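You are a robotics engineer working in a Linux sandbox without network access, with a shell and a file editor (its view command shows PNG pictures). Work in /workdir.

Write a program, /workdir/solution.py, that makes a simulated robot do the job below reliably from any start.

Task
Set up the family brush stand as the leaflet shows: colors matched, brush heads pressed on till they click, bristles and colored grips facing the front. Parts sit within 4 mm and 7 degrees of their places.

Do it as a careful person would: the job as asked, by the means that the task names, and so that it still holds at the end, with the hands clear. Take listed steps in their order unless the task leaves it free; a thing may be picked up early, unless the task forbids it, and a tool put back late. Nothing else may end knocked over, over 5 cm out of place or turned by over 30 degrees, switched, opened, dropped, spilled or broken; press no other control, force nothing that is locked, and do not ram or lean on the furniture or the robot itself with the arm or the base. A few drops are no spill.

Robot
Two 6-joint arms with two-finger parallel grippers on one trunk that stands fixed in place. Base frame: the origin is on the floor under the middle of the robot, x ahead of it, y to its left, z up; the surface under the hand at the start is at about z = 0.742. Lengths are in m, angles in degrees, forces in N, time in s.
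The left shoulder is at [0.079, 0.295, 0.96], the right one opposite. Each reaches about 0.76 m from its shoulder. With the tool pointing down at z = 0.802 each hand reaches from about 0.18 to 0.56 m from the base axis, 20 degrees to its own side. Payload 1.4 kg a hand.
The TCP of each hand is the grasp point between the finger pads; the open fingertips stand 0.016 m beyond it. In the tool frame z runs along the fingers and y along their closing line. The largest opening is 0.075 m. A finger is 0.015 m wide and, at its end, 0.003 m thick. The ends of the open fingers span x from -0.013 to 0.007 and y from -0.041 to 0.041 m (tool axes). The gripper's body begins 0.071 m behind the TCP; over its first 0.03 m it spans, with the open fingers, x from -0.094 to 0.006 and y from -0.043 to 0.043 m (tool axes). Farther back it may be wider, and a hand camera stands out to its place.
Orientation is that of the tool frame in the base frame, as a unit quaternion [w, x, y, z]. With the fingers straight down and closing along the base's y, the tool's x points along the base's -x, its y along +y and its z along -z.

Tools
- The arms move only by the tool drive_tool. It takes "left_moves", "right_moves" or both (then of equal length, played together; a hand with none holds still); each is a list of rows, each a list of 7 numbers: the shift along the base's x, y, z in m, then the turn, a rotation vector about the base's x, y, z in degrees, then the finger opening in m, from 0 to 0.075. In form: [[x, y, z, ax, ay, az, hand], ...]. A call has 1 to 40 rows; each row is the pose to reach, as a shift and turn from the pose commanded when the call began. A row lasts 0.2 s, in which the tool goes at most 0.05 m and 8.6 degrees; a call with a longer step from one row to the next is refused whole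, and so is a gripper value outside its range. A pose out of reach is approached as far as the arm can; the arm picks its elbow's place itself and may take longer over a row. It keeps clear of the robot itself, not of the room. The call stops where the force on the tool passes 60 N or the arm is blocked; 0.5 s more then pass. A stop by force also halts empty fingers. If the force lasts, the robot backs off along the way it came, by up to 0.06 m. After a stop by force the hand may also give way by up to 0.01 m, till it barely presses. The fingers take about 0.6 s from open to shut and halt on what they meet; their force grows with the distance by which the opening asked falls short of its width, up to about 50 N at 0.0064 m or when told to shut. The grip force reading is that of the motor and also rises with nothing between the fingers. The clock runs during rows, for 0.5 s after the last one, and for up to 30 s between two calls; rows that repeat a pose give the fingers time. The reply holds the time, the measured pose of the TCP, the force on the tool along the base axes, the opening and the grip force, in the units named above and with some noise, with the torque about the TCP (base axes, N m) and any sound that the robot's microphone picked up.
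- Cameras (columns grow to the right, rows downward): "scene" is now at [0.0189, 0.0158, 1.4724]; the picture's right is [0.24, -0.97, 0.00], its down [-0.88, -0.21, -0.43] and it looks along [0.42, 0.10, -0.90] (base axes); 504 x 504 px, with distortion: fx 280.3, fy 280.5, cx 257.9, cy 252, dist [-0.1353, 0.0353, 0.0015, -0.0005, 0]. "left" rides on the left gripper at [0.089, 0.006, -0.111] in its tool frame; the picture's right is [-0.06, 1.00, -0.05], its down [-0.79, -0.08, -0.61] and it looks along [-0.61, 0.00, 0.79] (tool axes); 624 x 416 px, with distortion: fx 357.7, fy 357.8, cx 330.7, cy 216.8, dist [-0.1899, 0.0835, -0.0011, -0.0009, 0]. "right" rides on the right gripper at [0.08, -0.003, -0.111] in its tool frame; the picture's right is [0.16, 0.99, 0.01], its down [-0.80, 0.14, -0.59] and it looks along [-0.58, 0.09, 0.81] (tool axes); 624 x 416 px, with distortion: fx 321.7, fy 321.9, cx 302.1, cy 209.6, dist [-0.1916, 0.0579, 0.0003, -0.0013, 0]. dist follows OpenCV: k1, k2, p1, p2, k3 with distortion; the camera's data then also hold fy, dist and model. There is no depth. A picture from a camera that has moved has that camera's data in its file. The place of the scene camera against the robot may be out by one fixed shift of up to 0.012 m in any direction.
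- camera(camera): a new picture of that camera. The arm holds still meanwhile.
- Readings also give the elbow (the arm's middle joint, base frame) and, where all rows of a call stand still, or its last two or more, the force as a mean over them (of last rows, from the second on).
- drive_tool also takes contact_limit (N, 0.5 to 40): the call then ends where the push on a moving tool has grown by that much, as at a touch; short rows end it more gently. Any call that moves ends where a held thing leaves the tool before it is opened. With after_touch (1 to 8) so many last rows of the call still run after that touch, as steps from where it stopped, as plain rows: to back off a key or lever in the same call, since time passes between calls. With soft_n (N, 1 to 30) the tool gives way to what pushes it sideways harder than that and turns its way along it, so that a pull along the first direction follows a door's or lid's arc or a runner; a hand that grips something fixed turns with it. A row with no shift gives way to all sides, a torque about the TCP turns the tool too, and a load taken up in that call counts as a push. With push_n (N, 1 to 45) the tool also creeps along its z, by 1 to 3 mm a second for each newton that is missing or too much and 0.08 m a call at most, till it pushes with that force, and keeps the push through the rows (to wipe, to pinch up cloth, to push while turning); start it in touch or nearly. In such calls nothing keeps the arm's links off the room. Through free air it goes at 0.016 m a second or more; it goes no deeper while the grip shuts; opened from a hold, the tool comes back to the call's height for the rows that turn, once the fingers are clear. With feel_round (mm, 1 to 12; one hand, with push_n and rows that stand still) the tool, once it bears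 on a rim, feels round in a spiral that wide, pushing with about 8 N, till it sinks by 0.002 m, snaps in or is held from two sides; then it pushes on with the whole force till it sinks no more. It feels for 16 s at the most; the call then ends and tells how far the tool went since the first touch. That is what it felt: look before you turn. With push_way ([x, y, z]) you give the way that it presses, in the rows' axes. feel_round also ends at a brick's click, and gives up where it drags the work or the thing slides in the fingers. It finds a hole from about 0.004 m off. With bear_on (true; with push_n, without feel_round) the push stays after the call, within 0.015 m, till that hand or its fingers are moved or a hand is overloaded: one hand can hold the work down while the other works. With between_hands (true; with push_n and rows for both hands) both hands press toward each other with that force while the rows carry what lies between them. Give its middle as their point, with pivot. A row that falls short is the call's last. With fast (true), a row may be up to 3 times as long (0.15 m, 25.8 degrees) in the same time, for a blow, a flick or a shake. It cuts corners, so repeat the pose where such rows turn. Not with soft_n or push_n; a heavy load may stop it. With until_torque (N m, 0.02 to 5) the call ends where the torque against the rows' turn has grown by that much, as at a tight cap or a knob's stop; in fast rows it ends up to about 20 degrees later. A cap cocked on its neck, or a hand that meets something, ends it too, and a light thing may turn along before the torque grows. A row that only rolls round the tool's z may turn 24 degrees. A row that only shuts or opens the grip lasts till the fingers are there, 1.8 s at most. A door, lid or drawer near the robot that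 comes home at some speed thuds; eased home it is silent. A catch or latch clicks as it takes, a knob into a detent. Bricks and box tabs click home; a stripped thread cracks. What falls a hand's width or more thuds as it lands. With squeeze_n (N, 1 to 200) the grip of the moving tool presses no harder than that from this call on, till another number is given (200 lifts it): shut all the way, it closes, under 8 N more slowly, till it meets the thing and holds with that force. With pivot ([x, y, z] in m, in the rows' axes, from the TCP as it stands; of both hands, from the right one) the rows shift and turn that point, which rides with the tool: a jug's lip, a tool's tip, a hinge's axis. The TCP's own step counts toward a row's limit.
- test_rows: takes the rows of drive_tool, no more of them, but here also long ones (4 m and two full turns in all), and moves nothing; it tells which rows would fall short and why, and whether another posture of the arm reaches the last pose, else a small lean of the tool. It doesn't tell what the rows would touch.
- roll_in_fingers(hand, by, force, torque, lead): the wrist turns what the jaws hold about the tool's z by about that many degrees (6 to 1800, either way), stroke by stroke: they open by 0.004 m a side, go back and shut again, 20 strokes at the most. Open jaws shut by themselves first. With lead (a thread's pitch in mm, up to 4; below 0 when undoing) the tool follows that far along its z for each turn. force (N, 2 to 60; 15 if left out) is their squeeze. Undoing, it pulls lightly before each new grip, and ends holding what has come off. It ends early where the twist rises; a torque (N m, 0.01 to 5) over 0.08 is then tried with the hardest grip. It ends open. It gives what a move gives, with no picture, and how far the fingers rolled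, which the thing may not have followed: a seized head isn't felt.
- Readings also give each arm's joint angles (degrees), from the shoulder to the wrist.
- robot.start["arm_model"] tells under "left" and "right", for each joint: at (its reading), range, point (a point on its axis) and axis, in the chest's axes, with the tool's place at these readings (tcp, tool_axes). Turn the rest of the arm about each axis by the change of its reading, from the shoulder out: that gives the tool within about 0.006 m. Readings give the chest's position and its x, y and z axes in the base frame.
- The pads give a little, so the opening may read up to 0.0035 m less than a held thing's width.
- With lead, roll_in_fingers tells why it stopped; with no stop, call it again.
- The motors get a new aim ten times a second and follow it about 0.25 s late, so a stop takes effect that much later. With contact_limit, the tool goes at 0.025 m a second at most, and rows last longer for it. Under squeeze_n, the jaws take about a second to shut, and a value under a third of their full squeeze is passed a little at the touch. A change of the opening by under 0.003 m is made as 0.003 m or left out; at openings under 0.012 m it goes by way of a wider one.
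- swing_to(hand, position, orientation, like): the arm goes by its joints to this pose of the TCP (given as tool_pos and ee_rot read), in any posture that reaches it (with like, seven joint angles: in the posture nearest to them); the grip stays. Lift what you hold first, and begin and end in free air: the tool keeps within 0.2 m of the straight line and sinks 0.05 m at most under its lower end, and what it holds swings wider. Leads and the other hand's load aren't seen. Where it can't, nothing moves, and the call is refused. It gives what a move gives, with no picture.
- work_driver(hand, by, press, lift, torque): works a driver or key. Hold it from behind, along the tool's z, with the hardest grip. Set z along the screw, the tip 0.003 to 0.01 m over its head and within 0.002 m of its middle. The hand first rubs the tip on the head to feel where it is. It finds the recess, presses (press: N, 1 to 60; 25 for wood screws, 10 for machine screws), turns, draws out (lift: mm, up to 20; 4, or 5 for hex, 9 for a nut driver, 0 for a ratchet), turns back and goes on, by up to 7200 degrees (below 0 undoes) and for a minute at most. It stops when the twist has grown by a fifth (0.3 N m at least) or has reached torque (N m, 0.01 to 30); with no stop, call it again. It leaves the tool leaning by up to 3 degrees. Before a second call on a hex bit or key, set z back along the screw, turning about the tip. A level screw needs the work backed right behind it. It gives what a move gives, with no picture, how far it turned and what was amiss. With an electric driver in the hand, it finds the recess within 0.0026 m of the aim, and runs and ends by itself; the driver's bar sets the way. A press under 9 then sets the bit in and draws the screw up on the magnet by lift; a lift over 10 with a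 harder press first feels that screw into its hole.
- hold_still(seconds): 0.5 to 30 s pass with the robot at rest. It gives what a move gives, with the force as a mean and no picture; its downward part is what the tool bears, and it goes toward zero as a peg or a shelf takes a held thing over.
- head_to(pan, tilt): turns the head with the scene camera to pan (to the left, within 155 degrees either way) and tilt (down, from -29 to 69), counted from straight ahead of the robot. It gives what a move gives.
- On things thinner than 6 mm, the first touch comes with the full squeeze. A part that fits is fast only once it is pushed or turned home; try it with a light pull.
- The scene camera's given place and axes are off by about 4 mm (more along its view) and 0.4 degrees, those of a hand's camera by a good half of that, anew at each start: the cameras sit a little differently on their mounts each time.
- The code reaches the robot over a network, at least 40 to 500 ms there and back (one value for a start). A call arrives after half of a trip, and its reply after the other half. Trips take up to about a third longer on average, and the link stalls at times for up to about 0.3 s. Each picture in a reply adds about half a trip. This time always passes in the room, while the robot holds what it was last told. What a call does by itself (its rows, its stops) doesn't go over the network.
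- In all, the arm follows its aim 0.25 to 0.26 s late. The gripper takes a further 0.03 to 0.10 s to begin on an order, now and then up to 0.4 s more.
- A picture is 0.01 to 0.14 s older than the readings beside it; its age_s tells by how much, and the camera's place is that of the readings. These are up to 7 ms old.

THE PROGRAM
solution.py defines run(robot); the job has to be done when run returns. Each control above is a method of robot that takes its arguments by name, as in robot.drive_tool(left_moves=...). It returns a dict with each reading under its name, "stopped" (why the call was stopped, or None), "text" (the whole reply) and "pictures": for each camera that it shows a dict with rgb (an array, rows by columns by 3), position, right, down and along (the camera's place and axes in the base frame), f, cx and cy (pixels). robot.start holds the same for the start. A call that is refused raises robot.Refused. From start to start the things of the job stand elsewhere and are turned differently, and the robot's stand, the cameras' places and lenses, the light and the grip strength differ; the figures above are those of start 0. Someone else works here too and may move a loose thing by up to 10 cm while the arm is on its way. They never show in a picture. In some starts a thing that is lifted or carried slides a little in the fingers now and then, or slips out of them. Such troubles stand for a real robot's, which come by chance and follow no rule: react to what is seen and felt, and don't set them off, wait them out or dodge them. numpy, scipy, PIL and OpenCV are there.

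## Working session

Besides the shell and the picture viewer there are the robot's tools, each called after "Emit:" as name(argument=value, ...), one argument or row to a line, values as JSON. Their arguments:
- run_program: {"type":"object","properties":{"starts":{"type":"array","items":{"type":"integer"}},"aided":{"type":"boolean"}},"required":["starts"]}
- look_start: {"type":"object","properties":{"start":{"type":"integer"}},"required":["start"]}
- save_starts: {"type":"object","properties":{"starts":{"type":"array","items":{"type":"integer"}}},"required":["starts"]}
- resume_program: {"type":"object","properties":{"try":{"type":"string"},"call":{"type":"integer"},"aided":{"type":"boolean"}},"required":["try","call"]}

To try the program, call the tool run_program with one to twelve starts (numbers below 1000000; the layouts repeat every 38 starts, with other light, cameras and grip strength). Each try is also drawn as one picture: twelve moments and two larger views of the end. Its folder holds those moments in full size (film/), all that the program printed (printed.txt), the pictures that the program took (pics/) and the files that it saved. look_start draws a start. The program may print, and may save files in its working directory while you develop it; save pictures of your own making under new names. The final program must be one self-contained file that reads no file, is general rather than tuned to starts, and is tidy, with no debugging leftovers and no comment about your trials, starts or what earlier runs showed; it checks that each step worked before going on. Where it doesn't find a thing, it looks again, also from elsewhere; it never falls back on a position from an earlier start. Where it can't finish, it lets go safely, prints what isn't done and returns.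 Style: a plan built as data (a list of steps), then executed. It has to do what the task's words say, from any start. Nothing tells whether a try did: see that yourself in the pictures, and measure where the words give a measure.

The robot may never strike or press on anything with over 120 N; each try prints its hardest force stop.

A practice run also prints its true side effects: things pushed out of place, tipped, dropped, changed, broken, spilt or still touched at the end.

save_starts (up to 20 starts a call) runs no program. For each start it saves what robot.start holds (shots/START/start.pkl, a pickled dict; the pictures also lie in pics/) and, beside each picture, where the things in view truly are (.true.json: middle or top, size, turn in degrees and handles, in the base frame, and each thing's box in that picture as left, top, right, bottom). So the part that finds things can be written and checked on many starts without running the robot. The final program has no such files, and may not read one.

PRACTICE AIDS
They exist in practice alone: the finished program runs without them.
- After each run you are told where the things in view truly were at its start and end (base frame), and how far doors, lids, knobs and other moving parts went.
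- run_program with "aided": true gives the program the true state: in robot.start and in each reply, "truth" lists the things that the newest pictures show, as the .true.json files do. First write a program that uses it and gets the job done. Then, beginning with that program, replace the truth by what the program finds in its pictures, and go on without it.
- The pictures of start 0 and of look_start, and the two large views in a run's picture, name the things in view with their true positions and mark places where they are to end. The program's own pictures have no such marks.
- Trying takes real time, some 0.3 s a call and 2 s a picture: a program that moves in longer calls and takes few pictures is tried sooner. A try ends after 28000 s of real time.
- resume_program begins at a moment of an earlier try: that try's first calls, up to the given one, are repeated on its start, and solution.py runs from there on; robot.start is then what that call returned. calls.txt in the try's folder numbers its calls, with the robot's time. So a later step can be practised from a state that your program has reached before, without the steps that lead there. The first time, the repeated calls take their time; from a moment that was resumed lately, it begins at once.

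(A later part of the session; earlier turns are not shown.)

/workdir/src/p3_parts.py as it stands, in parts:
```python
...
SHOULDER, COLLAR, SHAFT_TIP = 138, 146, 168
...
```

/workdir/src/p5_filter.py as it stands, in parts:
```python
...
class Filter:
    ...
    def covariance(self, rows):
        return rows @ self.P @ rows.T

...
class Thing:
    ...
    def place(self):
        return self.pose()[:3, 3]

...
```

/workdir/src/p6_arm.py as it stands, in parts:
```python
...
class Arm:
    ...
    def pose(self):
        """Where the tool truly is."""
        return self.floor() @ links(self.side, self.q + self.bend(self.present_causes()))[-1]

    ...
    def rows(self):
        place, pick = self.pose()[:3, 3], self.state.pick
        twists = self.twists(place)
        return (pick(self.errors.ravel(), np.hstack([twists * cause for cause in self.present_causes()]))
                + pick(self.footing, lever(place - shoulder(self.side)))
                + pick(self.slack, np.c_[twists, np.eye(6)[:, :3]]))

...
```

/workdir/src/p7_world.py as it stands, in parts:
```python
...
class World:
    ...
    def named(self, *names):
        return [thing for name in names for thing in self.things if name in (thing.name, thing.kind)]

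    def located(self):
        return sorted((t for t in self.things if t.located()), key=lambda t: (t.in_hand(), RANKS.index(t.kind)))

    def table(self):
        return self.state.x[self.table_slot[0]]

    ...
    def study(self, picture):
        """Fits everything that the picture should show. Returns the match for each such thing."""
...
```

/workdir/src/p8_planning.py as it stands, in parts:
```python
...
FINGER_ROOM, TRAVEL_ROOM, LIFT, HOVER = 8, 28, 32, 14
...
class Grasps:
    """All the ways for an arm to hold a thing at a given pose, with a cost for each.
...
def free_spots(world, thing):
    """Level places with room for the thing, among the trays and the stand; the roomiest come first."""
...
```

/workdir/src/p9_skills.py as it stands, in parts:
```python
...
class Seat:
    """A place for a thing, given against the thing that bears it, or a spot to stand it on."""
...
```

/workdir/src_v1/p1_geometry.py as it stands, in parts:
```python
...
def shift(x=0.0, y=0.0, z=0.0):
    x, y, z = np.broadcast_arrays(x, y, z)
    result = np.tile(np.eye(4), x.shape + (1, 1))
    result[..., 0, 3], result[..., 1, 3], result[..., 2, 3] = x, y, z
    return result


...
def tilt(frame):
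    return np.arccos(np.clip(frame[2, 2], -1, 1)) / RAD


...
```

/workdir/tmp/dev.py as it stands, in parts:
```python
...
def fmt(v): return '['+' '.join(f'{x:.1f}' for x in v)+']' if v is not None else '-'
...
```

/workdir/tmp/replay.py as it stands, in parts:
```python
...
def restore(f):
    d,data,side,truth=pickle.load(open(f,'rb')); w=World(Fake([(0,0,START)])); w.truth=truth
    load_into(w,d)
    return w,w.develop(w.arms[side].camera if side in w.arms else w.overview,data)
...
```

```bash
cd /workdir/tmp; cat lib.py replay.py; cat zoom.py; ls ../runs/023_start9 | tail -20; cat ../src/p1_geometry.py
```

```text
import glob
for f in sorted(glob.glob('/workdir/src/p*.py'))+['/workdir/tmp/dev.py']: exec(compile(open(f).read(),f,'exec'))
exec(open('/workdir/tmp/lib.py').read())
class Fake:
    def __init__(s,L): s.start=L[0][2]
def replay(f,init=True):
    L=pickle.load(open(f,'rb')); w=World(Fake(L)); T={}
    for _,_,o in L:
        for t in o.get('truth',[]):
            if 'size' in t: T.setdefault((t['name'],)+(tuple(np.round(np.array(t['centre'][:2])*100)) if t['name']=='brush head' else ()),t)
    w.truth=list(T.values())
    if init: from_truth(w,w.truth)
    for n,(name,kw,o) in enumerate(L):
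        if name=='drive_tool':
            a=w.arms['left' if 'left_moves' in kw else 'right']; q=a.q; a.listen(o)
            if norm(a.q-q)>2: a.command=a.q+DRAG*np.sign(a.q-q)
        if name=='camera':
            c=kw['camera']; cam=w.overview if c=='scene' else w.arms[c].camera
            yield n,w,w.develop(cam,o['pictures'][c])
START=pickle.load(open('/workdir/shots/0/start.pkl','rb'))
def restore(f):
    d,data,side,truth=pickle.load(open(f,'rb')); w=World(Fake([(0,0,START)])); w.truth=truth
    load_into(w,d)
    return w,w.develop(w.arms[side].camera if side in w.arms else w.overview,data)
if __name__=='__main__':
    for f in sys.argv[1:]:
        for n,w,p in replay(f'/workdir/runs/{f}/calls.pkl'):
            ms=w.study(p); overlay(w,p,ms,f'/workdir/runs/{f}/r{n:03d}')
            if len(sys.argv)==2: print(n,p.camera.name,f'F{p.fm.quality:.2f},{p.fm.surprise:.0f}' if hasattr(p,'fm') else '',brief(ms))
        for t in w.things: print(t.name,difference(t.pose(),true_pose(t.true)),end='; ')
        print([w.state.x[a.camera.slots] for a in w.arms.values()])
from replay import *
# zoom.py run:n:name[:z[:half]] ... -> tmp/a.png: raw and overlay crops round a thing
ims=[]; cols=int(sys.argv[1]); S=int(sys.argv[2])
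for a in sys.argv[3:]:
    r,n,name,*m=a.split(':'); d=glob.glob('/workdir/runs/'+r+'*')[-1]; w,p=restore(f'{d}/s{int(n):03d}.pkl'); ms=w.study(p)
    o=np.array([float(x) for x in m[0].split(',')]) if m else None; best=None
    for t in w.located():
        if t.name.replace(' ','')==name:
            c=carry(p.camera.view(t)[0],o if o is not None else [0,0,t.height/2]); u=p.project(c)
            if best is None or norm(u-p.size/2)<best[0]: best=(norm(u-p.size/2),u,c,t)
    _,u,c,t=best; half=(float(m[1]) if len(m)>1 else 1.2*max(t.radius,t.height/2))*p.focal[0]/c[2]; k=S/2/half
    M=np.array([[-k,0,S/2+k*u[0]],[0,-k,S/2+k*u[1]]]); raw=cv2.warpAffine(p.rgb[...,::-1].astype(np.uint8),M,(S,S),flags=cv2.INTER_CUBIC); im=raw.copy()
    for x,mm in ms.items():
        if hasattr(mm,'outline'):
            for v in mm.outline.lay(mm.view)[0]: cv2.circle(im,tuple(int(z) for z in (M@np.r_[v,1])*8),8,(255,0,255) if mm.good else (0,0,255),-1,cv2.LINE_AA,3)
    cv2.putText(raw,f'{r[-7:]}:{n}',(3,14),0,.45,(0,255,255),1); ims.append(np.vstack([raw,im]))
while len(ims)%cols: ims.append(0*ims[0])
cv2.imwrite('/workdir/tmp/a.png',np.vstack([np.hstack(ims[r:r+cols]) for r in range(0,len(ims),cols)]))
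s242.pkl
s246.pkl
s249.pkl
s256.pkl
s258.pkl
s262.pkl
s265.pkl
s268.pkl
s270.pkl
s272.pkl
s275.pkl
s277.pkl
s280.pkl
s282.pkl
s286.pkl
s288.pkl
s290.pkl
s294.pkl
s297.pkl
solution.py
"""Sets up the family brush stand as the leaflet shows.

Lengths are in mm and angles in degrees; poses are 4 x 4 matrices in the robot's base frame.
A Kalman filter fits the outlines of the parts to the pictures. It keeps track of the parts
and calibrates the arms and cameras on the way. The job itself is the list PLAN at the end.
"""
import cv2
import numpy as np

RAD = np.pi / 180
UP = np.array([0.0, 0.0, 1.0])
RANDOM = np.random.default_rng(0)


class Trouble(Exception):
    """A step did not go as intended."""


# ---------------------------------------------------------------- poses

def norm(v):
    return np.linalg.norm(v, axis=-1)


def unit(v):
    return v / np.maximum(norm(v), 1e-12)[..., None]


def wrap(angle, period=360):
    return (angle + period / 2) % period - period / 2


def heading(v):
    return np.arctan2(v[..., 1], v[..., 0]) / RAD


def skew(v):
    return np.array([[0, -v[2], v[1]], [v[2], 0, -v[0]], [-v[1], v[0], 0]])


def rotation(vector):
    return cv2.Rodrigues(np.asarray(vector, float) * RAD)[0]


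def rotation_vector(matrix):
    return cv2.Rodrigues(np.ascontiguousarray(matrix[:3, :3]))[0].ravel() / RAD


def pose(place=(0, 0, 0), axes=np.eye(3)):
    result = np.eye(4)
    result[:3, :3], result[:3, 3] = axes, place
    return result


def shift(x=0.0, y=0.0, z=0.0):
    x, y, z = np.broadcast_arrays(x, y, z)
    result = np.tile(np.eye(4), x.shape + (1, 1))
    result[..., 0, 3], result[..., 1, 3], result[..., 2, 3] = x, y, z
    return result


def turn(axis, angle):
    """The turn about axis 0, 1 or 2, for one angle or an array of them."""
    angle = np.asarray(angle, float) * RAD
    i, j = (axis + 1) % 3, (axis + 2) % 3
    result = np.tile(np.eye(4), angle.shape + (1, 1))
    result[..., i, i] = result[..., j, j] = np.cos(angle)
    result[..., j, i], result[..., i, j] = np.sin(angle), -np.sin(angle)
    return result


def inverse(frame):
    return np.linalg.inv(frame)


def carry(frame, points):
    return np.asarray(points) @ np.swapaxes(frame[..., :3, :3], -1, -2) + (
        frame[:3, 3] if frame.ndim == 2 else frame[..., None, :3, 3])


def nudge(frame, twist):
    """Shifts a frame by twist[:3] and turns it about its own origin by twist[3:]."""
    return pose(frame[:3, 3] + twist[:3], rotation(twist[3:]) @ frame[:3, :3])


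def difference(goal, frame):
    """The twist that nudges frame to goal."""
    return np.r_[goal[:3, 3] - frame[:3, 3], rotation_vector(goal[:3, :3] @ frame[:3, :3].T)]


def lever(arm):
    """Maps the twist of a point to that of another point of the same body."""
    result = np.eye(6)
    result[:3, 3:] = -skew(arm) * RAD
    return result


def both(axes):
    return np.kron(np.eye(2), axes[:3, :3])


def tilt(frame):
    return np.arccos(np.clip(frame[2, 2], -1, 1)) / RAD


def yaw(frame):
    return np.arctan2(frame[1, 0] - frame[0, 1], frame[0, 0] + frame[1, 1]) / RAD


def from_quaternion(q):
    w, v = q[0] / norm(q), np.array(q[1:]) / norm(q)
    return np.eye(3) + 2 * w * skew(v) + 2 * skew(v) @ skew(v)


def to_quaternion(frame):
    v = rotation_vector(frame)
    return [float(x) for x in (np.cos(norm(v) * RAD / 2), *np.sin(norm(v) * RAD / 2) * unit(v))]


def grid(*axes):
    return [a.ravel() for a in np.meshgrid(*[np.asarray(a, float) for a in axes], indexing='ij')]


# ---------------------------------------------------------------- kinematics

SIDES = {'left': 1, 'right': -1}
LOWEST = np.array([-148, -88, 22, -88, 2, -118.0])
HIGHEST = np.array([173, 118, 175, 88, 178, 118.0])
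FINGERS_DOWN = turn(1, 180)
WRIST_TO_TCP = shift(44, 0, 166.3)
JOINT_AXES = (2, 1, 1, 1, 0, 2)
LINK_MASSES = np.array([0, 1.4, 1.0, 0.45, 0.4, 0.75])


def shoulder(side):
    return np.array([60, 300.0 * SIDES[side], 960])


def links(side, q):
    """The frames of the six joints and of the tool, for one set of joint angles or many."""
    s, q = SIDES[side], np.moveaxis(np.asarray(q, float), -1, 0)
    frames = [pose(shoulder(side)) @ turn(2, -s * q[0])]
    for step in (shift(20) @ turn(1, q[1]), shift(z=264) @ turn(1, q[2] - 90),
                 shift(245, 0, 60) @ turn(1, q[3] - 90), shift(z=-74) @ turn(0, s * (q[4] - 90)),
                 turn(2, s * q[5]), FINGERS_DOWN @ WRIST_TO_TCP):
        frames.append(frames[-1] @ step)
    return frames


def joint_twists(side, frames, point):
    """How a point moves and turns for each degree of each joint (6 x 6)."""
    s = SIDES[side]
    axes = np.array([f[:3, k] * sign for f, k, sign in zip(frames, JOINT_AXES, (-s, 1, 1, 1, s, s))])
    origins = np.array([f[:3, 3] for f in frames[:6]])
    return np.c_[np.cross(axes, point - origins) * RAD, axes].T


def gravity_torques(side, frames):
    s, torques = SIDES[side], []
    middles = [(a[..., :3, 3] + b[..., :3, 3]) / 2 for a, b in zip(frames, frames[1:])]
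    for k, (frame, axis, sign) in enumerate(zip(frames, JOINT_AXES, (-s, 1, 1, 1, s, s))):
        moment = sum(mass * (middle - frame[..., :3, 3]) for mass, middle in zip(LINK_MASSES[k:], middles[k:]))
        torques.append(-9.81e-3 * sign * np.cross(frame[..., :3, axis], moment)[..., 2])
    return np.stack(torques, -1)


def joint_angles(side, tool):
    """Inverse kinematics, for one pose or many. Out of reach, the elbow comes out as straight."""
    s, wrist = SIDES[side], tool @ inverse(WRIST_TO_TCP)
    way = wrist[..., :3, 3] - shoulder(side)
    azimuth = heading(way)
    m = turn(2, -azimuth) @ wrist @ FINGERS_DOWN
    pitch = np.arctan2(m[..., 0, 2], m[..., 2, 2])
    out = norm(way[..., :2]) + 74 * np.sin(pitch) - 20
    up = way[..., 2] + 74 * np.cos(pitch)
    upper, fore = 264, np.hypot(245, 60)
    bend = np.arccos(np.clip((out ** 2 + up ** 2 - upper ** 2 - fore ** 2) / (2 * upper * fore), -1, 1))
    q1 = (np.arctan2(out, up) - np.arctan2(fore * np.sin(bend), upper + fore * np.cos(bend))) / RAD
    q2 = (bend + np.arctan2(60, 245)) / RAD
    return np.stack([-s * azimuth, q1, q2, pitch / RAD + 180 - q1 - q2,
                     90 + s * np.arcsin(np.clip(-m[..., 1, 2], -1, 1)) / RAD,
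                     s * np.arctan2(m[..., 1, 0], m[..., 1, 1]) / RAD], -1)


def joint_margin(q):
    return np.minimum(q - LOWEST, HIGHEST - q).min(-1)


def aim(azimuth, pitch):
    """The tool's axes with its fingers closing level, leaning forward by pitch."""
    return turn(2, azimuth) @ turn(1, -np.asarray(pitch)) @ FINGERS_DOWN
```

View /workdir/runs/023_start9/film.png

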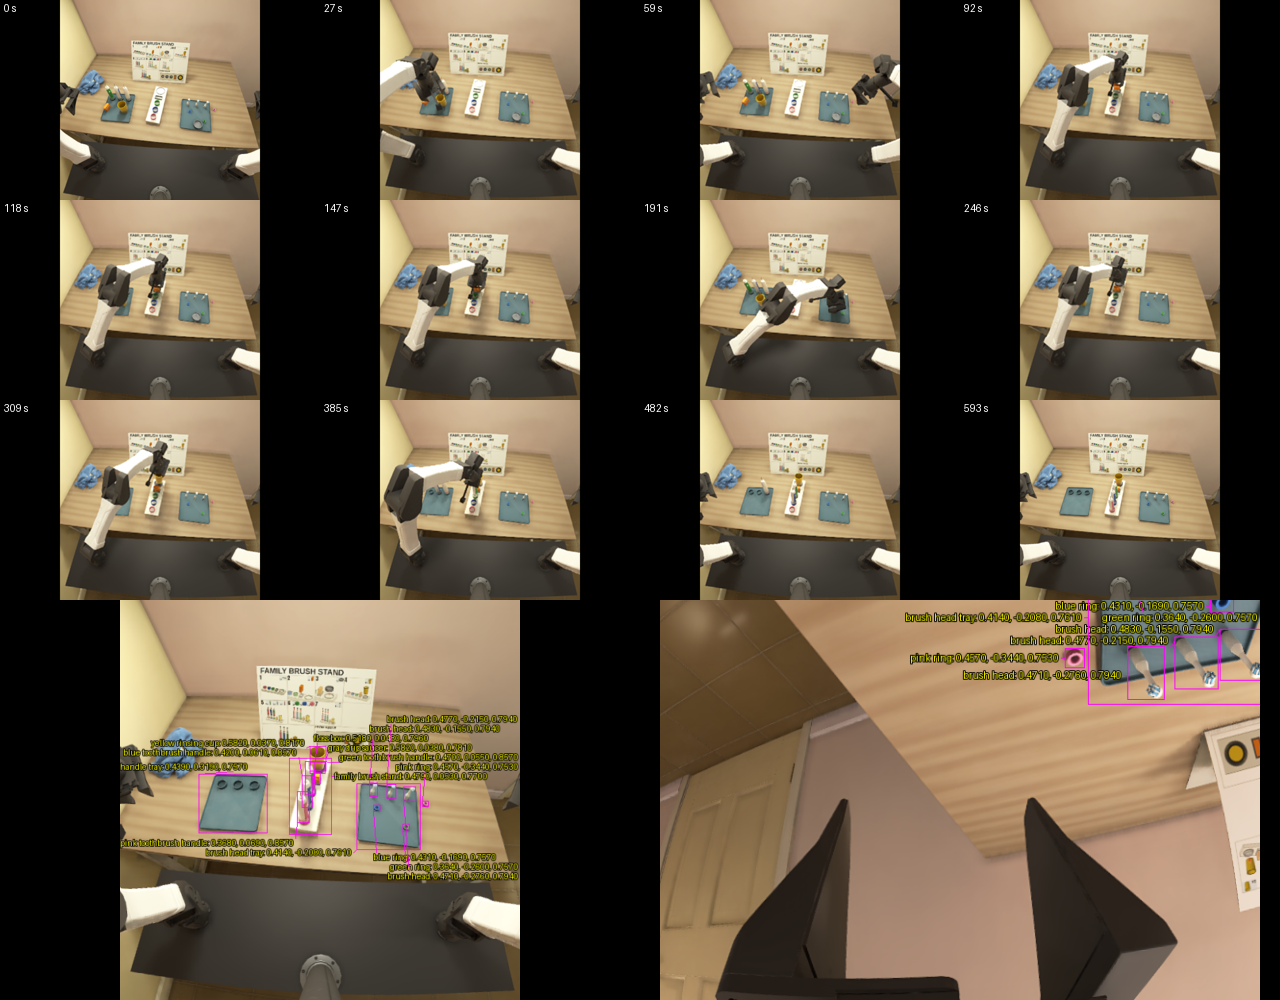

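```bash
cd /workdir/tmp; cat > t1.py <<'E'
from replay import *
for f,c in (('023_start9/s297','green'),('023_start0/s378','pink')):
    w,p=restore(f'/workdir/runs/{f}.pkl'); w.study(p)
    r=w.named(c+' ring')[0]; h=w.named(c+' handle')[0]; goal=Seat(h,shift(z=SHOULDER)).pose()
    print(r.place(),w.table(),goal[:3,3],[t.name for t in w.things if not t.located()],tilt(r.pose()))
    for a in w.arms.values():
        for fr,l in ((r.pose(),LIFT),(goal,44)):
            g=Grasps(w,a,r,fr,l); print(a.side,np.isfinite(g.costs).sum(),g.costs.min((0,2)))
    print(len(free_spots(w,r)))
E
python3 t1.py
```

```text
[ 370.7  -256.15  752.8 ] 749.4056749474988 [474.18  60.06 911.14] [] 0.7228339322621403
left 0 [inf inf inf inf inf inf inf inf inf inf inf inf inf inf inf inf inf]
left 211 [ inf  inf  inf 1.85 1.58 1.51 1.51 1.54 1.62 1.76 1.9  2.2  2.4  2.89 3.87 4.43 5.02]
right 0 [inf inf inf inf inf inf inf inf inf inf inf inf inf inf inf inf inf]
right 131 [ inf  inf  inf  inf  inf  inf 1.79 1.66 1.76 1.84 1.95 2.07 2.22 2.36 2.69 3.1  3.45]
24
[ 408.97 -156.12  751.31] 747.8243074386318 [466.69 218.36 909.67] [] 0.8400521833116301
left 0 [inf inf inf inf inf inf inf inf inf inf inf inf inf inf inf inf inf]
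left 396 [2.85 2.03 1.7  1.57 1.5  1.47 1.49 1.53 1.6  1.71 1.84 1.99 2.18 2.39 2.66 2.98 3.4 ]
right 0 [inf inf inf inf inf inf inf inf inf inf inf inf inf inf inf inf inf]
right 44 [ inf  inf  inf  inf  inf  inf  inf  inf  inf  inf 8.63 2.31 2.44 2.71 2.91 3.15 3.52]
26
```

```bash
cd /workdir/tmp; cat > t1.py <<'E'
from replay import *
for f,c in (('023_start9/s297','green'),('023_start0/s378','pink')):
    w,p=restore(f'/workdir/runs/{f}.pkl'); w.study(p)
    print(w.table())
    for t in w.things: print(t.name,fmt(t.place()),f'{tilt(t.pose()):.2f}',fmt(np.sqrt(np.diag(w.state.covariance(t.rows())))),t.seen,t.missed)
    for a in w.arms.values(): print(w.state.x[a.errors],w.state.x[a.footing])
E
python3 t1.py; cat ../src/p2_shapes.py
```

```text
749.4056749474988
leaflet [702.1 66.2 749.4] 0.00 [4.8 4.8 3.2 0.0 0.0 0.8] 0 0
stand [483.1 59.2 748.9] 0.14 [4.0 3.2 3.2 0.1 0.1 0.4] 13 0
tray [420.6 -203.9 751.0] 0.06 [4.2 2.9 3.2 0.1 0.1 0.4] 16 0
tray [440.5 325.6 750.0] 0.01 [4.5 3.0 3.2 0.1 0.1 0.4] 11 0
cup [586.7 43.8 777.2] 1.16 [4.0 3.8 3.2 0.1 0.1 4.2] 25 0
floss [522.8 54.4 773.1] 0.09 [4.0 3.4 3.2 0.1 0.1 0.4] 41 0
saucer [586.0 45.2 773.9] 0.19 [4.0 3.7 3.2 0.1 0.1 6.0] 19 0
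head [490.4 -150.1 757.2] 0.07 [4.1 3.2 3.2 0.1 0.1 0.9] 21 0
head [484.9 -209.8 757.3] 0.08 [4.2 3.2 3.2 0.1 0.1 0.9] 27 0
head [479.3 -269.3 757.5] 0.24 [4.4 3.2 3.2 0.2 0.1 1.3] 16 0
pink handle [371.9 74.2 772.9] 0.15 [4.0 2.7 3.2 0.1 0.1 0.8] 24 0
pink ring [464.6 -338.7 749.2] 0.15 [4.6 3.1 3.2 0.3 0.3 10.0] 7 0
blue handle [424.1 66.6 773.1] 0.16 [4.0 2.9 3.2 0.1 0.1 0.6] 26 0
blue ring [436.9 -164.0 753.0] 0.74 [4.1 2.9 3.2 0.1 0.2 8.0] 27 0
green handle [474.3 60.2 773.1] 0.09 [4.0 3.1 3.2 0.1 0.1 0.5] 30 0
green ring [370.7 -256.2 752.8] 0.72 [4.3 2.7 3.2 0.2 0.2 9.6] 18 0
[[ 0.02  0.64 -0.4   1.93  1.48 -1.32]
 [ 0.    0.06  0.04  0.05  0.08  0.  ]
 [-0.13 -0.11 -0.02 -0.04 -0.06 -0.02]
 [ 0.12  0.03  0.36  0.09 -0.02  0.05]] [ 7.97  0.85 -1.72  0.04 -1.16  0.  ]
[[ 0.26  0.83 -0.07 -2.46 -1.24 -0.11]
 [ 0.    0.01  0.03  0.11  0.24  0.  ]
 [-0.12 -0.05 -0.02 -0.02 -0.04 -0.04]
 [-0.07 -0.02 -0.16 -0.08 -0.11  0.02]] [-2.52 -0.77  1.59 -0.11 -1.07  0.  ]
747.8243074386318
leaflet [641.5 119.0 747.8] 0.00 [4.7 4.4 3.1 0.0 0.0 0.7] 0 0
stand [472.2 105.7 747.6] 0.05 [4.0 3.2 3.1 0.1 0.1 0.4] 13 0
tray [393.2 -185.5 749.7] 0.08 [4.2 2.8 3.1 0.1 0.1 0.4] 44 0
tray [342.5 368.4 748.7] 0.03 [4.6 2.6 3.1 0.1 0.1 0.5] 12 0
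cup [475.2 3.8 775.8] 0.13 [4.0 3.2 3.1 0.1 0.1 4.4] 49 0
floss [473.8 65.9 772.2] 0.18 [4.0 3.2 3.1 0.1 0.1 0.4] 49 0
saucer [475.8 2.8 772.9] 0.14 [4.0 3.2 3.1 0.1 0.1 6.3] 36 0
head [470.3 -172.5 751.5] 0.12 [4.2 3.1 3.1 0.1 0.1 0.5] 54 0
head [463.9 -255.3 751.8] 0.07 [4.4 3.1 3.1 0.1 0.1 0.6] 29 0
head [471.9 -114.2 751.7] 0.21 [4.1 3.2 3.1 0.1 0.1 0.6] 35 0
pink handle [467.0 218.2 771.7] 0.15 [4.2 3.1 3.1 0.1 0.1 0.5] 32 0
pink ring [409.0 -156.1 751.3] 0.84 [4.2 2.8 3.1 0.1 0.1 6.0] 54 0
blue handle [469.1 166.1 771.7] 0.09 [4.1 3.1 3.1 0.1 0.1 0.6] 32 0
blue ring [467.7 166.9 910.7] 0.75 [4.2 3.2 3.1 0.6 0.6 8.4] 37 0
green handle [472.3 114.1 771.7] 0.24 [4.0 3.2 3.1 0.1 0.1 0.4] 36 0
green ring [471.5 114.4 909.9] 0.36 [4.0 3.2 3.1 0.1 0.1 9.1] 43 0
[[-0.4   0.09 -0.22  3.7  -0.52  0.76]
 [ 0.    0.06  0.06  0.05  0.1   0.  ]
 [-0.15 -0.11 -0.03 -0.06 -0.05 -0.05]
 [ 0.25  0.04  0.18  0.03 -0.15 -0.03]] [ 4.57  0.47  1.1   0.24 -1.17  0.  ]
[[ 0.16  0.62 -0.45  2.79 -0.42  0.86]
 [ 0.    0.04 -0.01  0.38  0.22  0.  ]
 [-0.14 -0.07 -0.01 -0.03 -0.06 -0.04]
 [-0.15  0.15  0.03 -0.01 -0.05 -0.07]] [ 3.51  0.17  1.39  0.13 -1.08  0.  ]

# ---------------------------------------------------------------- shapes

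class Solid:
    """A closed profile of (radius, height) points, swept round a point or a rectangle (core).

    creases are the corners of the profile that show as lines; hidden ones never show.
    """
    CELL = 0.25

    def __init__(self, profile, colour=None, core=(0, 0), at=np.eye(4), creases=(), hidden=()):
        self.profile, self.core = np.array(profile, float), np.array(core, float)
        self.colour, self.at, self.creases, self.hidden = colour, at, creases, hidden
        self.low = np.r_[-self.core - self.profile[:, 0].max(), self.profile[:, 1].min()]
        self.high = np.r_[-self.low[:2], self.profile[:, 1].max()]
        cells = (self.profile - [0, self.low[2]]) / self.CELL + [0, 1]
        self.section = np.zeros(cells.max(0).astype(int)[::-1] + 3, np.uint8)
        cv2.fillPoly(self.section, [np.round(cells * 16).astype(np.int32)], 1, shift=4)
        self.normals = unit((np.roll(self.profile, -1, 0) - self.profile)[:, ::-1] * [1, -1])

    def around(self, radius, step):
        """Points on the core, and the outward directions from them, all the way round."""
        count = int(np.clip(2 * np.pi * radius / step, 12, 200))
        angles = (np.arange(count) + 0.5) * 2 * np.pi / count
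        ways = [np.c_[np.cos(angles), np.sin(angles)]]
        feet = [np.sign(ways[0]) * self.core]
        for axis in np.nonzero(self.core)[0]:
            count = int(np.clip(2 * self.core[axis] / step, 2, 80))
            for sign in (1, -1):
                way = np.tile(np.eye(2)[1 - axis] * sign, (count, 1))
                along = np.outer((np.arange(count) + 0.5) / count * 2 - 1, np.eye(2)[axis])
                feet.append((way + along) * self.core)
                ways.append(way)
        return np.vstack(feet), np.vstack(ways)

    def contour(self, eye, step):
        """Rows of point, tangent, outward normal and is-silhouette, as seen from eye."""
        eye, rows = carry(inverse(self.at), eye), []
        for i, (radius, height) in enumerate(self.profile):
            before, after = self.normals[i - 1], self.normals[i]
            if i not in self.hidden and radius > 0:
                feet, ways = self.around(radius, step)
                ones = np.ones(len(feet))
                points = np.c_[feet + radius * ways, height * ones]
                faces = [np.c_[ways * n[0], n[1] * ones] for n in (before, after)]
                seen = [(n * (eye - points)).sum(1) > 0 for n in faces]
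                edge = (seen[0] != seen[1]) & (before[0] * after[1] > before[1] * after[0])
                keep = edge | (seen[0] & seen[1] & (i in self.creases))
                rows.append(np.c_[points, -ways[:, 1], ways[:, 0], 0 * ones, unit(faces[0] + faces[1]), edge][keep])
            if after[0] > 0.2 and not {i, i + 1} <= set(self.hidden):
                rows += self.flanks(i, eye, step)
        rows = np.vstack(rows)
        axes = self.at[:3, :3].T
        return np.c_[carry(self.at, rows[:, :3]), rows[:, 3:6] @ axes, rows[:, 6:9] @ axes, rows[:, 9]]

    def flanks(self, i, eye, step):
        """The silhouette along one side of the profile."""
        start, span = self.profile[i], self.profile[(i + 1) % len(self.profile)] - self.profile[i]
        outward, upward = self.normals[i]
        count, rows = int(norm(span) / step + 0.6), []
        for corner in ((1, 1), (1, -1), (-1, 1), (-1, -1)) if self.core.any() else ((0, 0),):
            foot = self.core * corner
            cosine = (start[0] - (eye[2] - start[1]) * upward / outward) / norm(eye[:2] - foot)
            for sign in (1, -1) if abs(cosine) < 1 and count else ():
                angle = heading(eye[:2] - foot) * RAD + sign * np.arccos(cosine)
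                way = np.array([np.cos(angle), np.sin(angle)])
                if (way * corner >= 0).all():
                    along = start + np.outer((np.arange(count) + 0.5) / count, span)
                    rest = np.r_[unit(np.r_[span[0] * way, span[1]]), outward * way, upward, 1]
                    rows.append(np.c_[foot + np.outer(along[:, 0], way), along[:, 1], np.tile(rest, (count, 1))])
        return rows

    def distance(self, points):
        """How far the points are from the solid's envelope; below zero inside."""
        points = carry(inverse(self.at), points)
        beyond = np.abs(points[..., :2]) - self.core
        aside = norm(np.maximum(beyond, 0)) + np.minimum(beyond.max(-1), 0) - self.profile[:, 0].max()
        above = np.maximum(points[..., 2] - self.high[2], self.low[2] - points[..., 2])
        return np.hypot(np.maximum(aside, 0), np.maximum(above, 0)) + np.minimum(np.maximum(aside, above), 0)

    def hides(self, points, eye):
        """Which of the points this solid hides from eye."""
        back = inverse(self.at)
        points, eye = carry(back, points), carry(back, eye)
        ways = eye - points + 1e-9
        a, b = (self.low - points) / ways, (self.high - points) / ways
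        enter, leave = np.maximum(np.minimum(a, b).max(1), 0), np.minimum(np.maximum(a, b).min(1), 1)
        result = leave > enter
        if result.any():
            along = enter[result, None] + (leave - enter)[result, None] * np.linspace(0.01, 0.99, 40)
            probes = points[result, None] + ways[result, None] * along[..., None]
            radii = norm(np.maximum(np.abs(probes[..., :2]) - self.core, 0)) / self.CELL
            heights = (probes[..., 2] - self.low[2]) / self.CELL + 1
            result[result] = self.section[np.round(heights).astype(int), np.minimum(
                np.round(radii).astype(int), self.section.shape[1] - 1)].any(1)
        return result


class Border:
    """A line on a thing, with its colour on the inner side. It shows where the surface faces the eye."""

    def __init__(self, points, outward, colour, faces=None):
        points = np.array(points, float)
        self.lengths = np.r_[0, np.cumsum(norm(np.diff(points, axis=0)))]
        self.rows = np.c_[points, unit(np.gradient(points, self.lengths, axis=0)), outward + 0 * points,
                          np.ones(len(points)), (outward if faces is None else faces) + 0 * points]
        self.colour, self.least = colour, -1 if faces is None else 0.12

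    def contour(self, eye, step):
        count = int(self.lengths[-1] / step) + 1
        along = (np.arange(count) + 0.5) / count * self.lengths[-1]
        rows = np.array([np.interp(along, self.lengths, column) for column in self.rows.T]).T
        return rows[(unit((eye - rows[:, :3]) * [1, 1, 0.5]) * rows[:, 10:]).sum(1) > self.least, :10]


def on_round(angles, radii, heights):
    """Points on a round thing, at angles that are counted from its front."""
    angles, radii, heights = np.broadcast_arrays(np.multiply(angles, RAD), radii, heights)
    return np.stack([radii * np.sin(angles), -radii * np.cos(angles), heights], -1)


def rod(*side, **more):
    """A full solid from the (radius, height) points up its side."""
    return Solid([(0, side[0][1]), *side, (0, side[-1][1])], **more)
```

```bash
cd /workdir/runs; for d in 023_start0 023_start9; do ls -l --time-style=full-iso $d | awk '{print $7,$9}' | sort | sed -n '2,3p;$p'; ls $d/s*.pkl | wc -l; done; grep -n -A22 'insert 88' 023_start0/out.txt | cut -c1-220; grep -n -A14 'insert 36' 023_start9/out.txt | cut -c1-220; grep -n -A14 'insert 108' 023_start9/out.txt | cut -c1-220; nproc
```

```text
00:00:00.000000000 calls.txt
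00:00:00.000000000 film.png
08:25:49.988450860 film
132
00:00:00.000000000 calls.txt
00:00:00.000000000 film.png
08:22:22.812443288 film
95
61: insert 88 saucer ending -7,0
62-    90 l stand(347,0.77,1.44,2) saucer(223,0.64,0.92,1) [-8.1 2.9 5.3 0.0] [-8.3 2.3 4.7 0.5] est[0.6 5.6 13.6 0.2 0.4 0.3] true[1.4 4.9 12.0 -53.5] tilt 1,0
63-    92 l stand(368,0.73,1.45,24) saucer(195,0.64,0.99,3) [-8.6 1.8 5.7 0.0] [-8.4 2.1 4.8 0.5] est[2.3 3.5 9.5 -0.2 -0.0 0.6] true[3.4 3.9 8.0 -53.5] tilt 0,0
64-    101 l stand(327,0.75,1.49,5) saucer(227,0.66,0.96,0) [-7.9 2.8 5.9 0.0] [-8.3 2.1 4.8 0.5] est[-1.0 -0.4 9.6 0.1 -0.3 -0.5] true[-0.6 -1.1 8.0 -54.5] tilt 0,0
65-    105 l stand(331,0.79,1.51,1) saucer(217,0.64,0.98,1) [-8.2 2.3 5.7 0.0] [-8.3 2.1 4.8 0.5] est[-0.3 0.1 9.4 0.4 -0.6 -0.9] true[0.4 -0.1 8.0 -54.5] tilt 1,0
66-    wide saucer 1.26,1->1.61 [0.1 0.0 -0.4 1.6 -1.4 0.7]
67-    107 l stand(333,0.72,1.41,9) saucer(168,0.67,0.93,0) [-8.6 1.6 5.5 0.0] [-8.3 2.1 4.8 0.5] est[-0.9 0.7 2.2 1.7 0.8 -1.1] true[0.4 0.9 0.0 -54.5] tilt 2,0
68-  BLOCKED 107 saucer 2.2 for 0
69-    109 l stand(359,0.71,1.42,1) saucer(166,0.66,0.98,1) [-8.1 2.5 6.0 0.0] [-8.3 2.0 4.8 0.5] est[-0.4 0.4 2.7 0.5 0.1 0.5] true[0.4 -0.1 1.0 -53.5] tilt 0,0
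70-    118 l stand(344,0.79,1.38,3) bluering!(34,0.68,1.05,0) saucer(162,0.65,0.95,2) [-8.6 3.5 5.8 0.0] [-8.3 2.1 4.8 0.5] est[-0.9 0.3 3.0 0.1 0.5 0.4] true[0.4 -1.1 1.0 -53.5] tilt 1,0
71-    127 l stand(359,0.80,1.52,1) saucer(166,0.71,0.96,1) [-8.7 2.6 6.2 0.0] [-8.3 2.1 4.8 0.5] est[0.1 0.5 3.0 0.3 -0.0 -0.6] true[1.4 -0.1 1.0 -55.5] tilt 0,0
72-    137 l stand(354,0.73,1.46,1) saucer(156,0.65,0.91,1) [-9.0 3.2 5.8 0.0] [-8.3 2.0 4.8 0.5] est[-0.3 0.1 2.6 0.2 0.0 -0.7] true[1.4 -1.1 1.0 -55.5] tilt 0,0
73-  BLOCKED 137 saucer 2.6 for 0
74-    139 l stand(357,0.74,1.50,1) saucer(203,0.69,1.05,2) [-9.2 3.0 5.7 0.0] [-8.3 2.0 4.8 0.5] est[-0.5 -0.1 5.0 0.2 0.4 0.9] true[1.4 -1.1 3.0 -54.5] tilt 1,0
75-    141 l stand(362,0.77,1.50,0) saucer(206,0.71,1.02,1) [-8.4 3.0 6.0 0.0] [-8.3 2.0 4.8 0.5] est[0.3 -1.1 5.3 -0.1 0.5 1.7] true[1.4 -2.1 3.0 -54.5] tilt 0,0
76-    145 l stand(351,0.80,1.54,1) saucer(194,0.65,1.06,3) [-9.0 2.9 6.0 0.0] [-8.3 2.1 4.8 0.5] est[0.8 -1.3 5.3 -0.0 -0.3 -0.8] true[2.4 -2.1 3.0 -56.5] tilt 1,0
77-    147 l stand(337,0.77,1.47,10) saucer!(152,0.27,1.08,6) [-8.6 2.7 5.6 0.0] [-8.3 2.0 4.8 0.5] est[-0.8 -0.4 2.4 0.1 0.0 -0.3] true[0.4 -1.1 0.0 -56.5] tilt 2,0
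78-  BLOCKED 147 saucer 2.4 for 0
79-    151 l stand(298,0.83,1.56,2) saucer(188,0.77,1.20,2) [-8.0 2.1 5.8 0.0] [-8.0 1.9 4.8 0.5] est[-0.6 0.1 1.6 0.0 -0.1 -0.5] true[0.4 -0.1 0.0 -56.5] tilt 0,0
80-DONE 151 279s saucer est[-0.2 -0.2 0.1 0.0 -0.0 -8.1] true[0.4 -0.1 0.0 -64.0] tilt 0,0
81- grasp 151 cup left pitch 20 z 71 q [-10.6 -2.4 146.7 12.5 90.2 -1.7] doubt 5.2
82-    153 l cup(168,0.98,1.38,1) [-10.6 1.2 4.7 0.0] 
83-    wide stand 2.00,4->2.26 [-2.9 1.1 3.3 0.8 -1.6 0.4]
36: insert 36 floss ending 0,0
37-    38 l stand(301,0.71,1.28,1) floss(106,0.69,1.42,3) [3.5 7.3 0.4 0.7] [3.6 6.6 0.0 0.8] est[-0.8 0.4 27.3 0.2 0.3 -0.1] true[-0.5 0.3 27.0 180.0] tilt 1,0
38-    40 l stand(305,0.72,1.25,1) floss(106,0.91,1.30,2) [3.4 7.2 0.2 0.6] [3.6 6.6 -0.0 0.8] est[1.3 -0.7 18.7 -0.1 -0.1 -0.2] true[1.5 -0.7 18.0 180.0] tilt 2,0
39-    48 l stand(317,0.66,1.24,4) floss(106,0.80,1.47,2) [2.9 7.8 0.0 0.5] [3.6 6.6 -0.0 0.8] est[-0.4 -0.0 15.0 0.1 0.5 -0.3] true[0.5 -0.7 15.0 180.0] tilt 1,0
40-    50 l stand(322,0.73,1.18,3) floss(71,0.94,1.49,1) [3.6 7.3 0.1 0.6] [3.6 6.6 0.0 0.8] est[0.3 -0.6 9.6 0.1 0.3 -0.2] true[0.5 -0.7 9.0 180.0] tilt 1,0
41-  BLOCKED 50 floss 9.6 for 5
42-    52 l stand(321,0.71,1.22,11) floss(62,0.94,1.44,3) [3.4 7.4 0.2 0.7] [3.5 6.7 0.1 0.8] est[-1.0 0.5 7.7 0.3 0.6 -0.1] true[-0.5 0.3 7.0 180.0] tilt 1,0
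43-    61 l stand(321,0.72,1.24,1) floss(72,0.90,1.46,0) [3.3 7.2 0.0 1.5] [3.5 6.7 0.1 0.8] est[-1.1 1.4 9.4 0.5 0.5 -0.3] true[-0.5 1.3 9.0 179.0] tilt 1,0
44-    70 l stand(316,0.73,1.28,2) floss(105,0.82,1.47,2) [3.7 7.6 0.0 1.5] [3.5 6.7 0.1 0.8] est[-0.5 -0.4 16.0 0.0 0.1 -0.3] true[-0.5 -0.7 16.0 179.0] tilt 2,0
45-    73 l stand(317,0.77,1.20,1) floss(60,0.97,1.47,0) [3.9 7.1 0.1 1.0] [3.5 6.7 0.1 0.8] est[-0.3 0.1 6.0 0.0 0.0 0.2] true[-0.5 0.3 6.0 180.0] tilt 2,0
46-    75 l stand(390,0.77,1.12,6) floss(50,0.90,1.31,1) [3.5 7.2 -0.4 0.8] [3.5 6.6 0.0 0.8] est[-0.6 0.3 0.1 0.1 -0.1 0.0] true[-0.5 0.3 0.0 180.0] tilt 1,0
47-    79 l stand(508,0.75,1.28,3) floss(91,0.93,1.48,0) [3.6 6.8 1.0 1.1] [3.9 6.0 0.2 0.9] est[-1.0 0.6 0.8 0.4 0.3 0.2] true[-0.5 0.3 0.0 180.0] tilt 0,0
48-DONE 79 150s floss est[-0.3 0.4 0.0 0.0 0.0 0.1] true[-0.5 0.3 0.0 180.0] tilt 0,0
49- grasp 79 saucer left pitch 30 z 21 q [61.4 62.3 58.1 27.1 87.3 0.8] doubt 10.4
50-    81 l saucer!(258,0.07,0.05,1) [-46.6 -5.0 -0.1 0.0] 
68: insert 108 saucer ending -8,0
69-    110 l stand(311,0.87,1.43,1) saucer(227,0.67,0.82,0) [3.7 6.9 1.0 0.0] [3.5 6.0 0.6 0.8] est[-1.8 2.7 19.9 -0.1 0.3 0.1] true[-1.7 3.3 19.0 -81.5] tilt 0,0
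70-    112 l stand(353,0.72,1.32,5) saucer(139,0.63,0.93,1) [3.9 6.9 0.8 0.0] [3.5 6.0 0.6 0.8] est[0.4 1.8 9.1 -0.1 0.1 -0.1] true[0.3 2.3 8.0 -81.5] tilt 0,0
71-    wide floss 1.70,8->2.12 [-0.6 0.2 1.1 0.3 0.8 -0.3]
72-    117 l stand(355,0.80,1.30,2) saucer!(132,0.60,0.55,0) [3.3 7.4 1.4 0.0] [3.6 6.0 0.6 0.8] est[-0.2 0.2 9.3 -1.2 0.5 1.4] true[0.3 0.3 7.0 -80.5] tilt 2,0
73-    119 l stand(329,0.75,1.22,2) saucer(55,0.64,0.94,1) [3.8 7.0 0.9 0.0] [3.5 6.0 0.6 0.8] est[-0.7 0.9 2.3 0.1 0.3 0.9] true[-0.7 1.3 1.0 -81.5] tilt 0,0
74-  BLOCKED 119 saucer 2.3 for 0
75-    121 l stand(327,0.74,1.21,2) saucer(57,0.56,0.86,0) [3.8 7.0 1.3 0.0] [3.6 6.0 0.6 0.8] est[-0.7 0.9 2.2 0.3 0.3 0.4] true[-0.7 1.3 1.0 -82.5] tilt 0,0
76-    130 l stand(363,0.72,1.25,3) saucer(62,0.50,0.69,0) [3.4 7.3 0.8 0.0] [3.6 6.0 0.6 0.8] est[-0.1 -0.9 3.2 -0.4 0.2 1.1] true[0.3 -0.7 2.0 -81.5] tilt 1,0
77-    139 l stand(348,0.75,1.23,3) saucer(81,0.64,0.96,2) [3.9 7.6 1.0 0.0] [3.6 6.0 0.6 0.8] est[0.4 0.6 3.4 0.7 -0.2 0.0] true[0.3 0.3 2.0 -83.5] tilt 0,0
78-    149 l stand(360,0.69,1.16,1) saucer(57,0.63,0.88,0) [3.8 7.7 1.3 0.0] [3.6 6.0 0.6 0.8] est[-0.7 -0.4 1.2 0.3 0.2 0.1] true[-0.7 -0.7 0.0 -83.5] tilt 0,0
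79-    153 l stand(362,0.82,1.27,20) saucer(139,0.76,1.19,0) [2.2 5.0 1.3 0.0] [2.8 4.5 0.7 0.0] est[-0.6 0.0 1.2 -0.0 0.0 -0.3] true[0.0 -0.5 0.0 -82.5] tilt 0,0
80-DONE 153 281s saucer est[-0.0 -0.1 0.1 -0.0 0.0 -7.8] true[0.0 -0.5 0.0 -90.0] tilt 0,0
81- grasp 153 cup left pitch 30 z 71 q [3.6 11.6 132.4 4.3 88.0 0.2] doubt 4.3
82-    wide cup 1.54,3->1.92 [0.0 1.0 0.6 -0.8 -2.8 1.4]
2
```

```bash
cd /workdir/tmp; python3 zoom.py 5 300 023_start0:88:saucer 023_start0:105:saucer 023_start0:151:saucer 023_start9:112:saucer 023_start9:153:saucer; grep -B8 'insert 88' ../runs/023_start0/out.txt | cut -c1-200
```

```text
DONE 75 162s floss est[-0.3 0.2 0.1 -0.0 0.0 -0.3] true[0.6 1.0 0.0 0.0] tilt 0,0
 grasp 75 saucer left pitch 25 z 21 q [62.4 59.5 63.0 28.3 90.3 1.1] doubt 9.7
    77 l saucer(290,0.88,1.20,4) [-6.8 0.5 4.9 0.0] 
    79 l saucer(321,0.82,1.06,1) [-6.9 0.6 5.0 0.0] 
    81 l saucer(341,0.78,1.00,1) [-7.1 0.6 4.9 0.0] 
    86 l saucer(258,0.72,1.08,3) [-6.8 0.7 4.7 0.0] 
   gap 55.5 in hand [0.1 0.2 -0.5 -0.9 -1.3 2.6]
    88 l saucer(272,0.71,1.02,1) [-7.3 0.8 5.2 0.0] 
 insert 88 saucer ending -7,0
```

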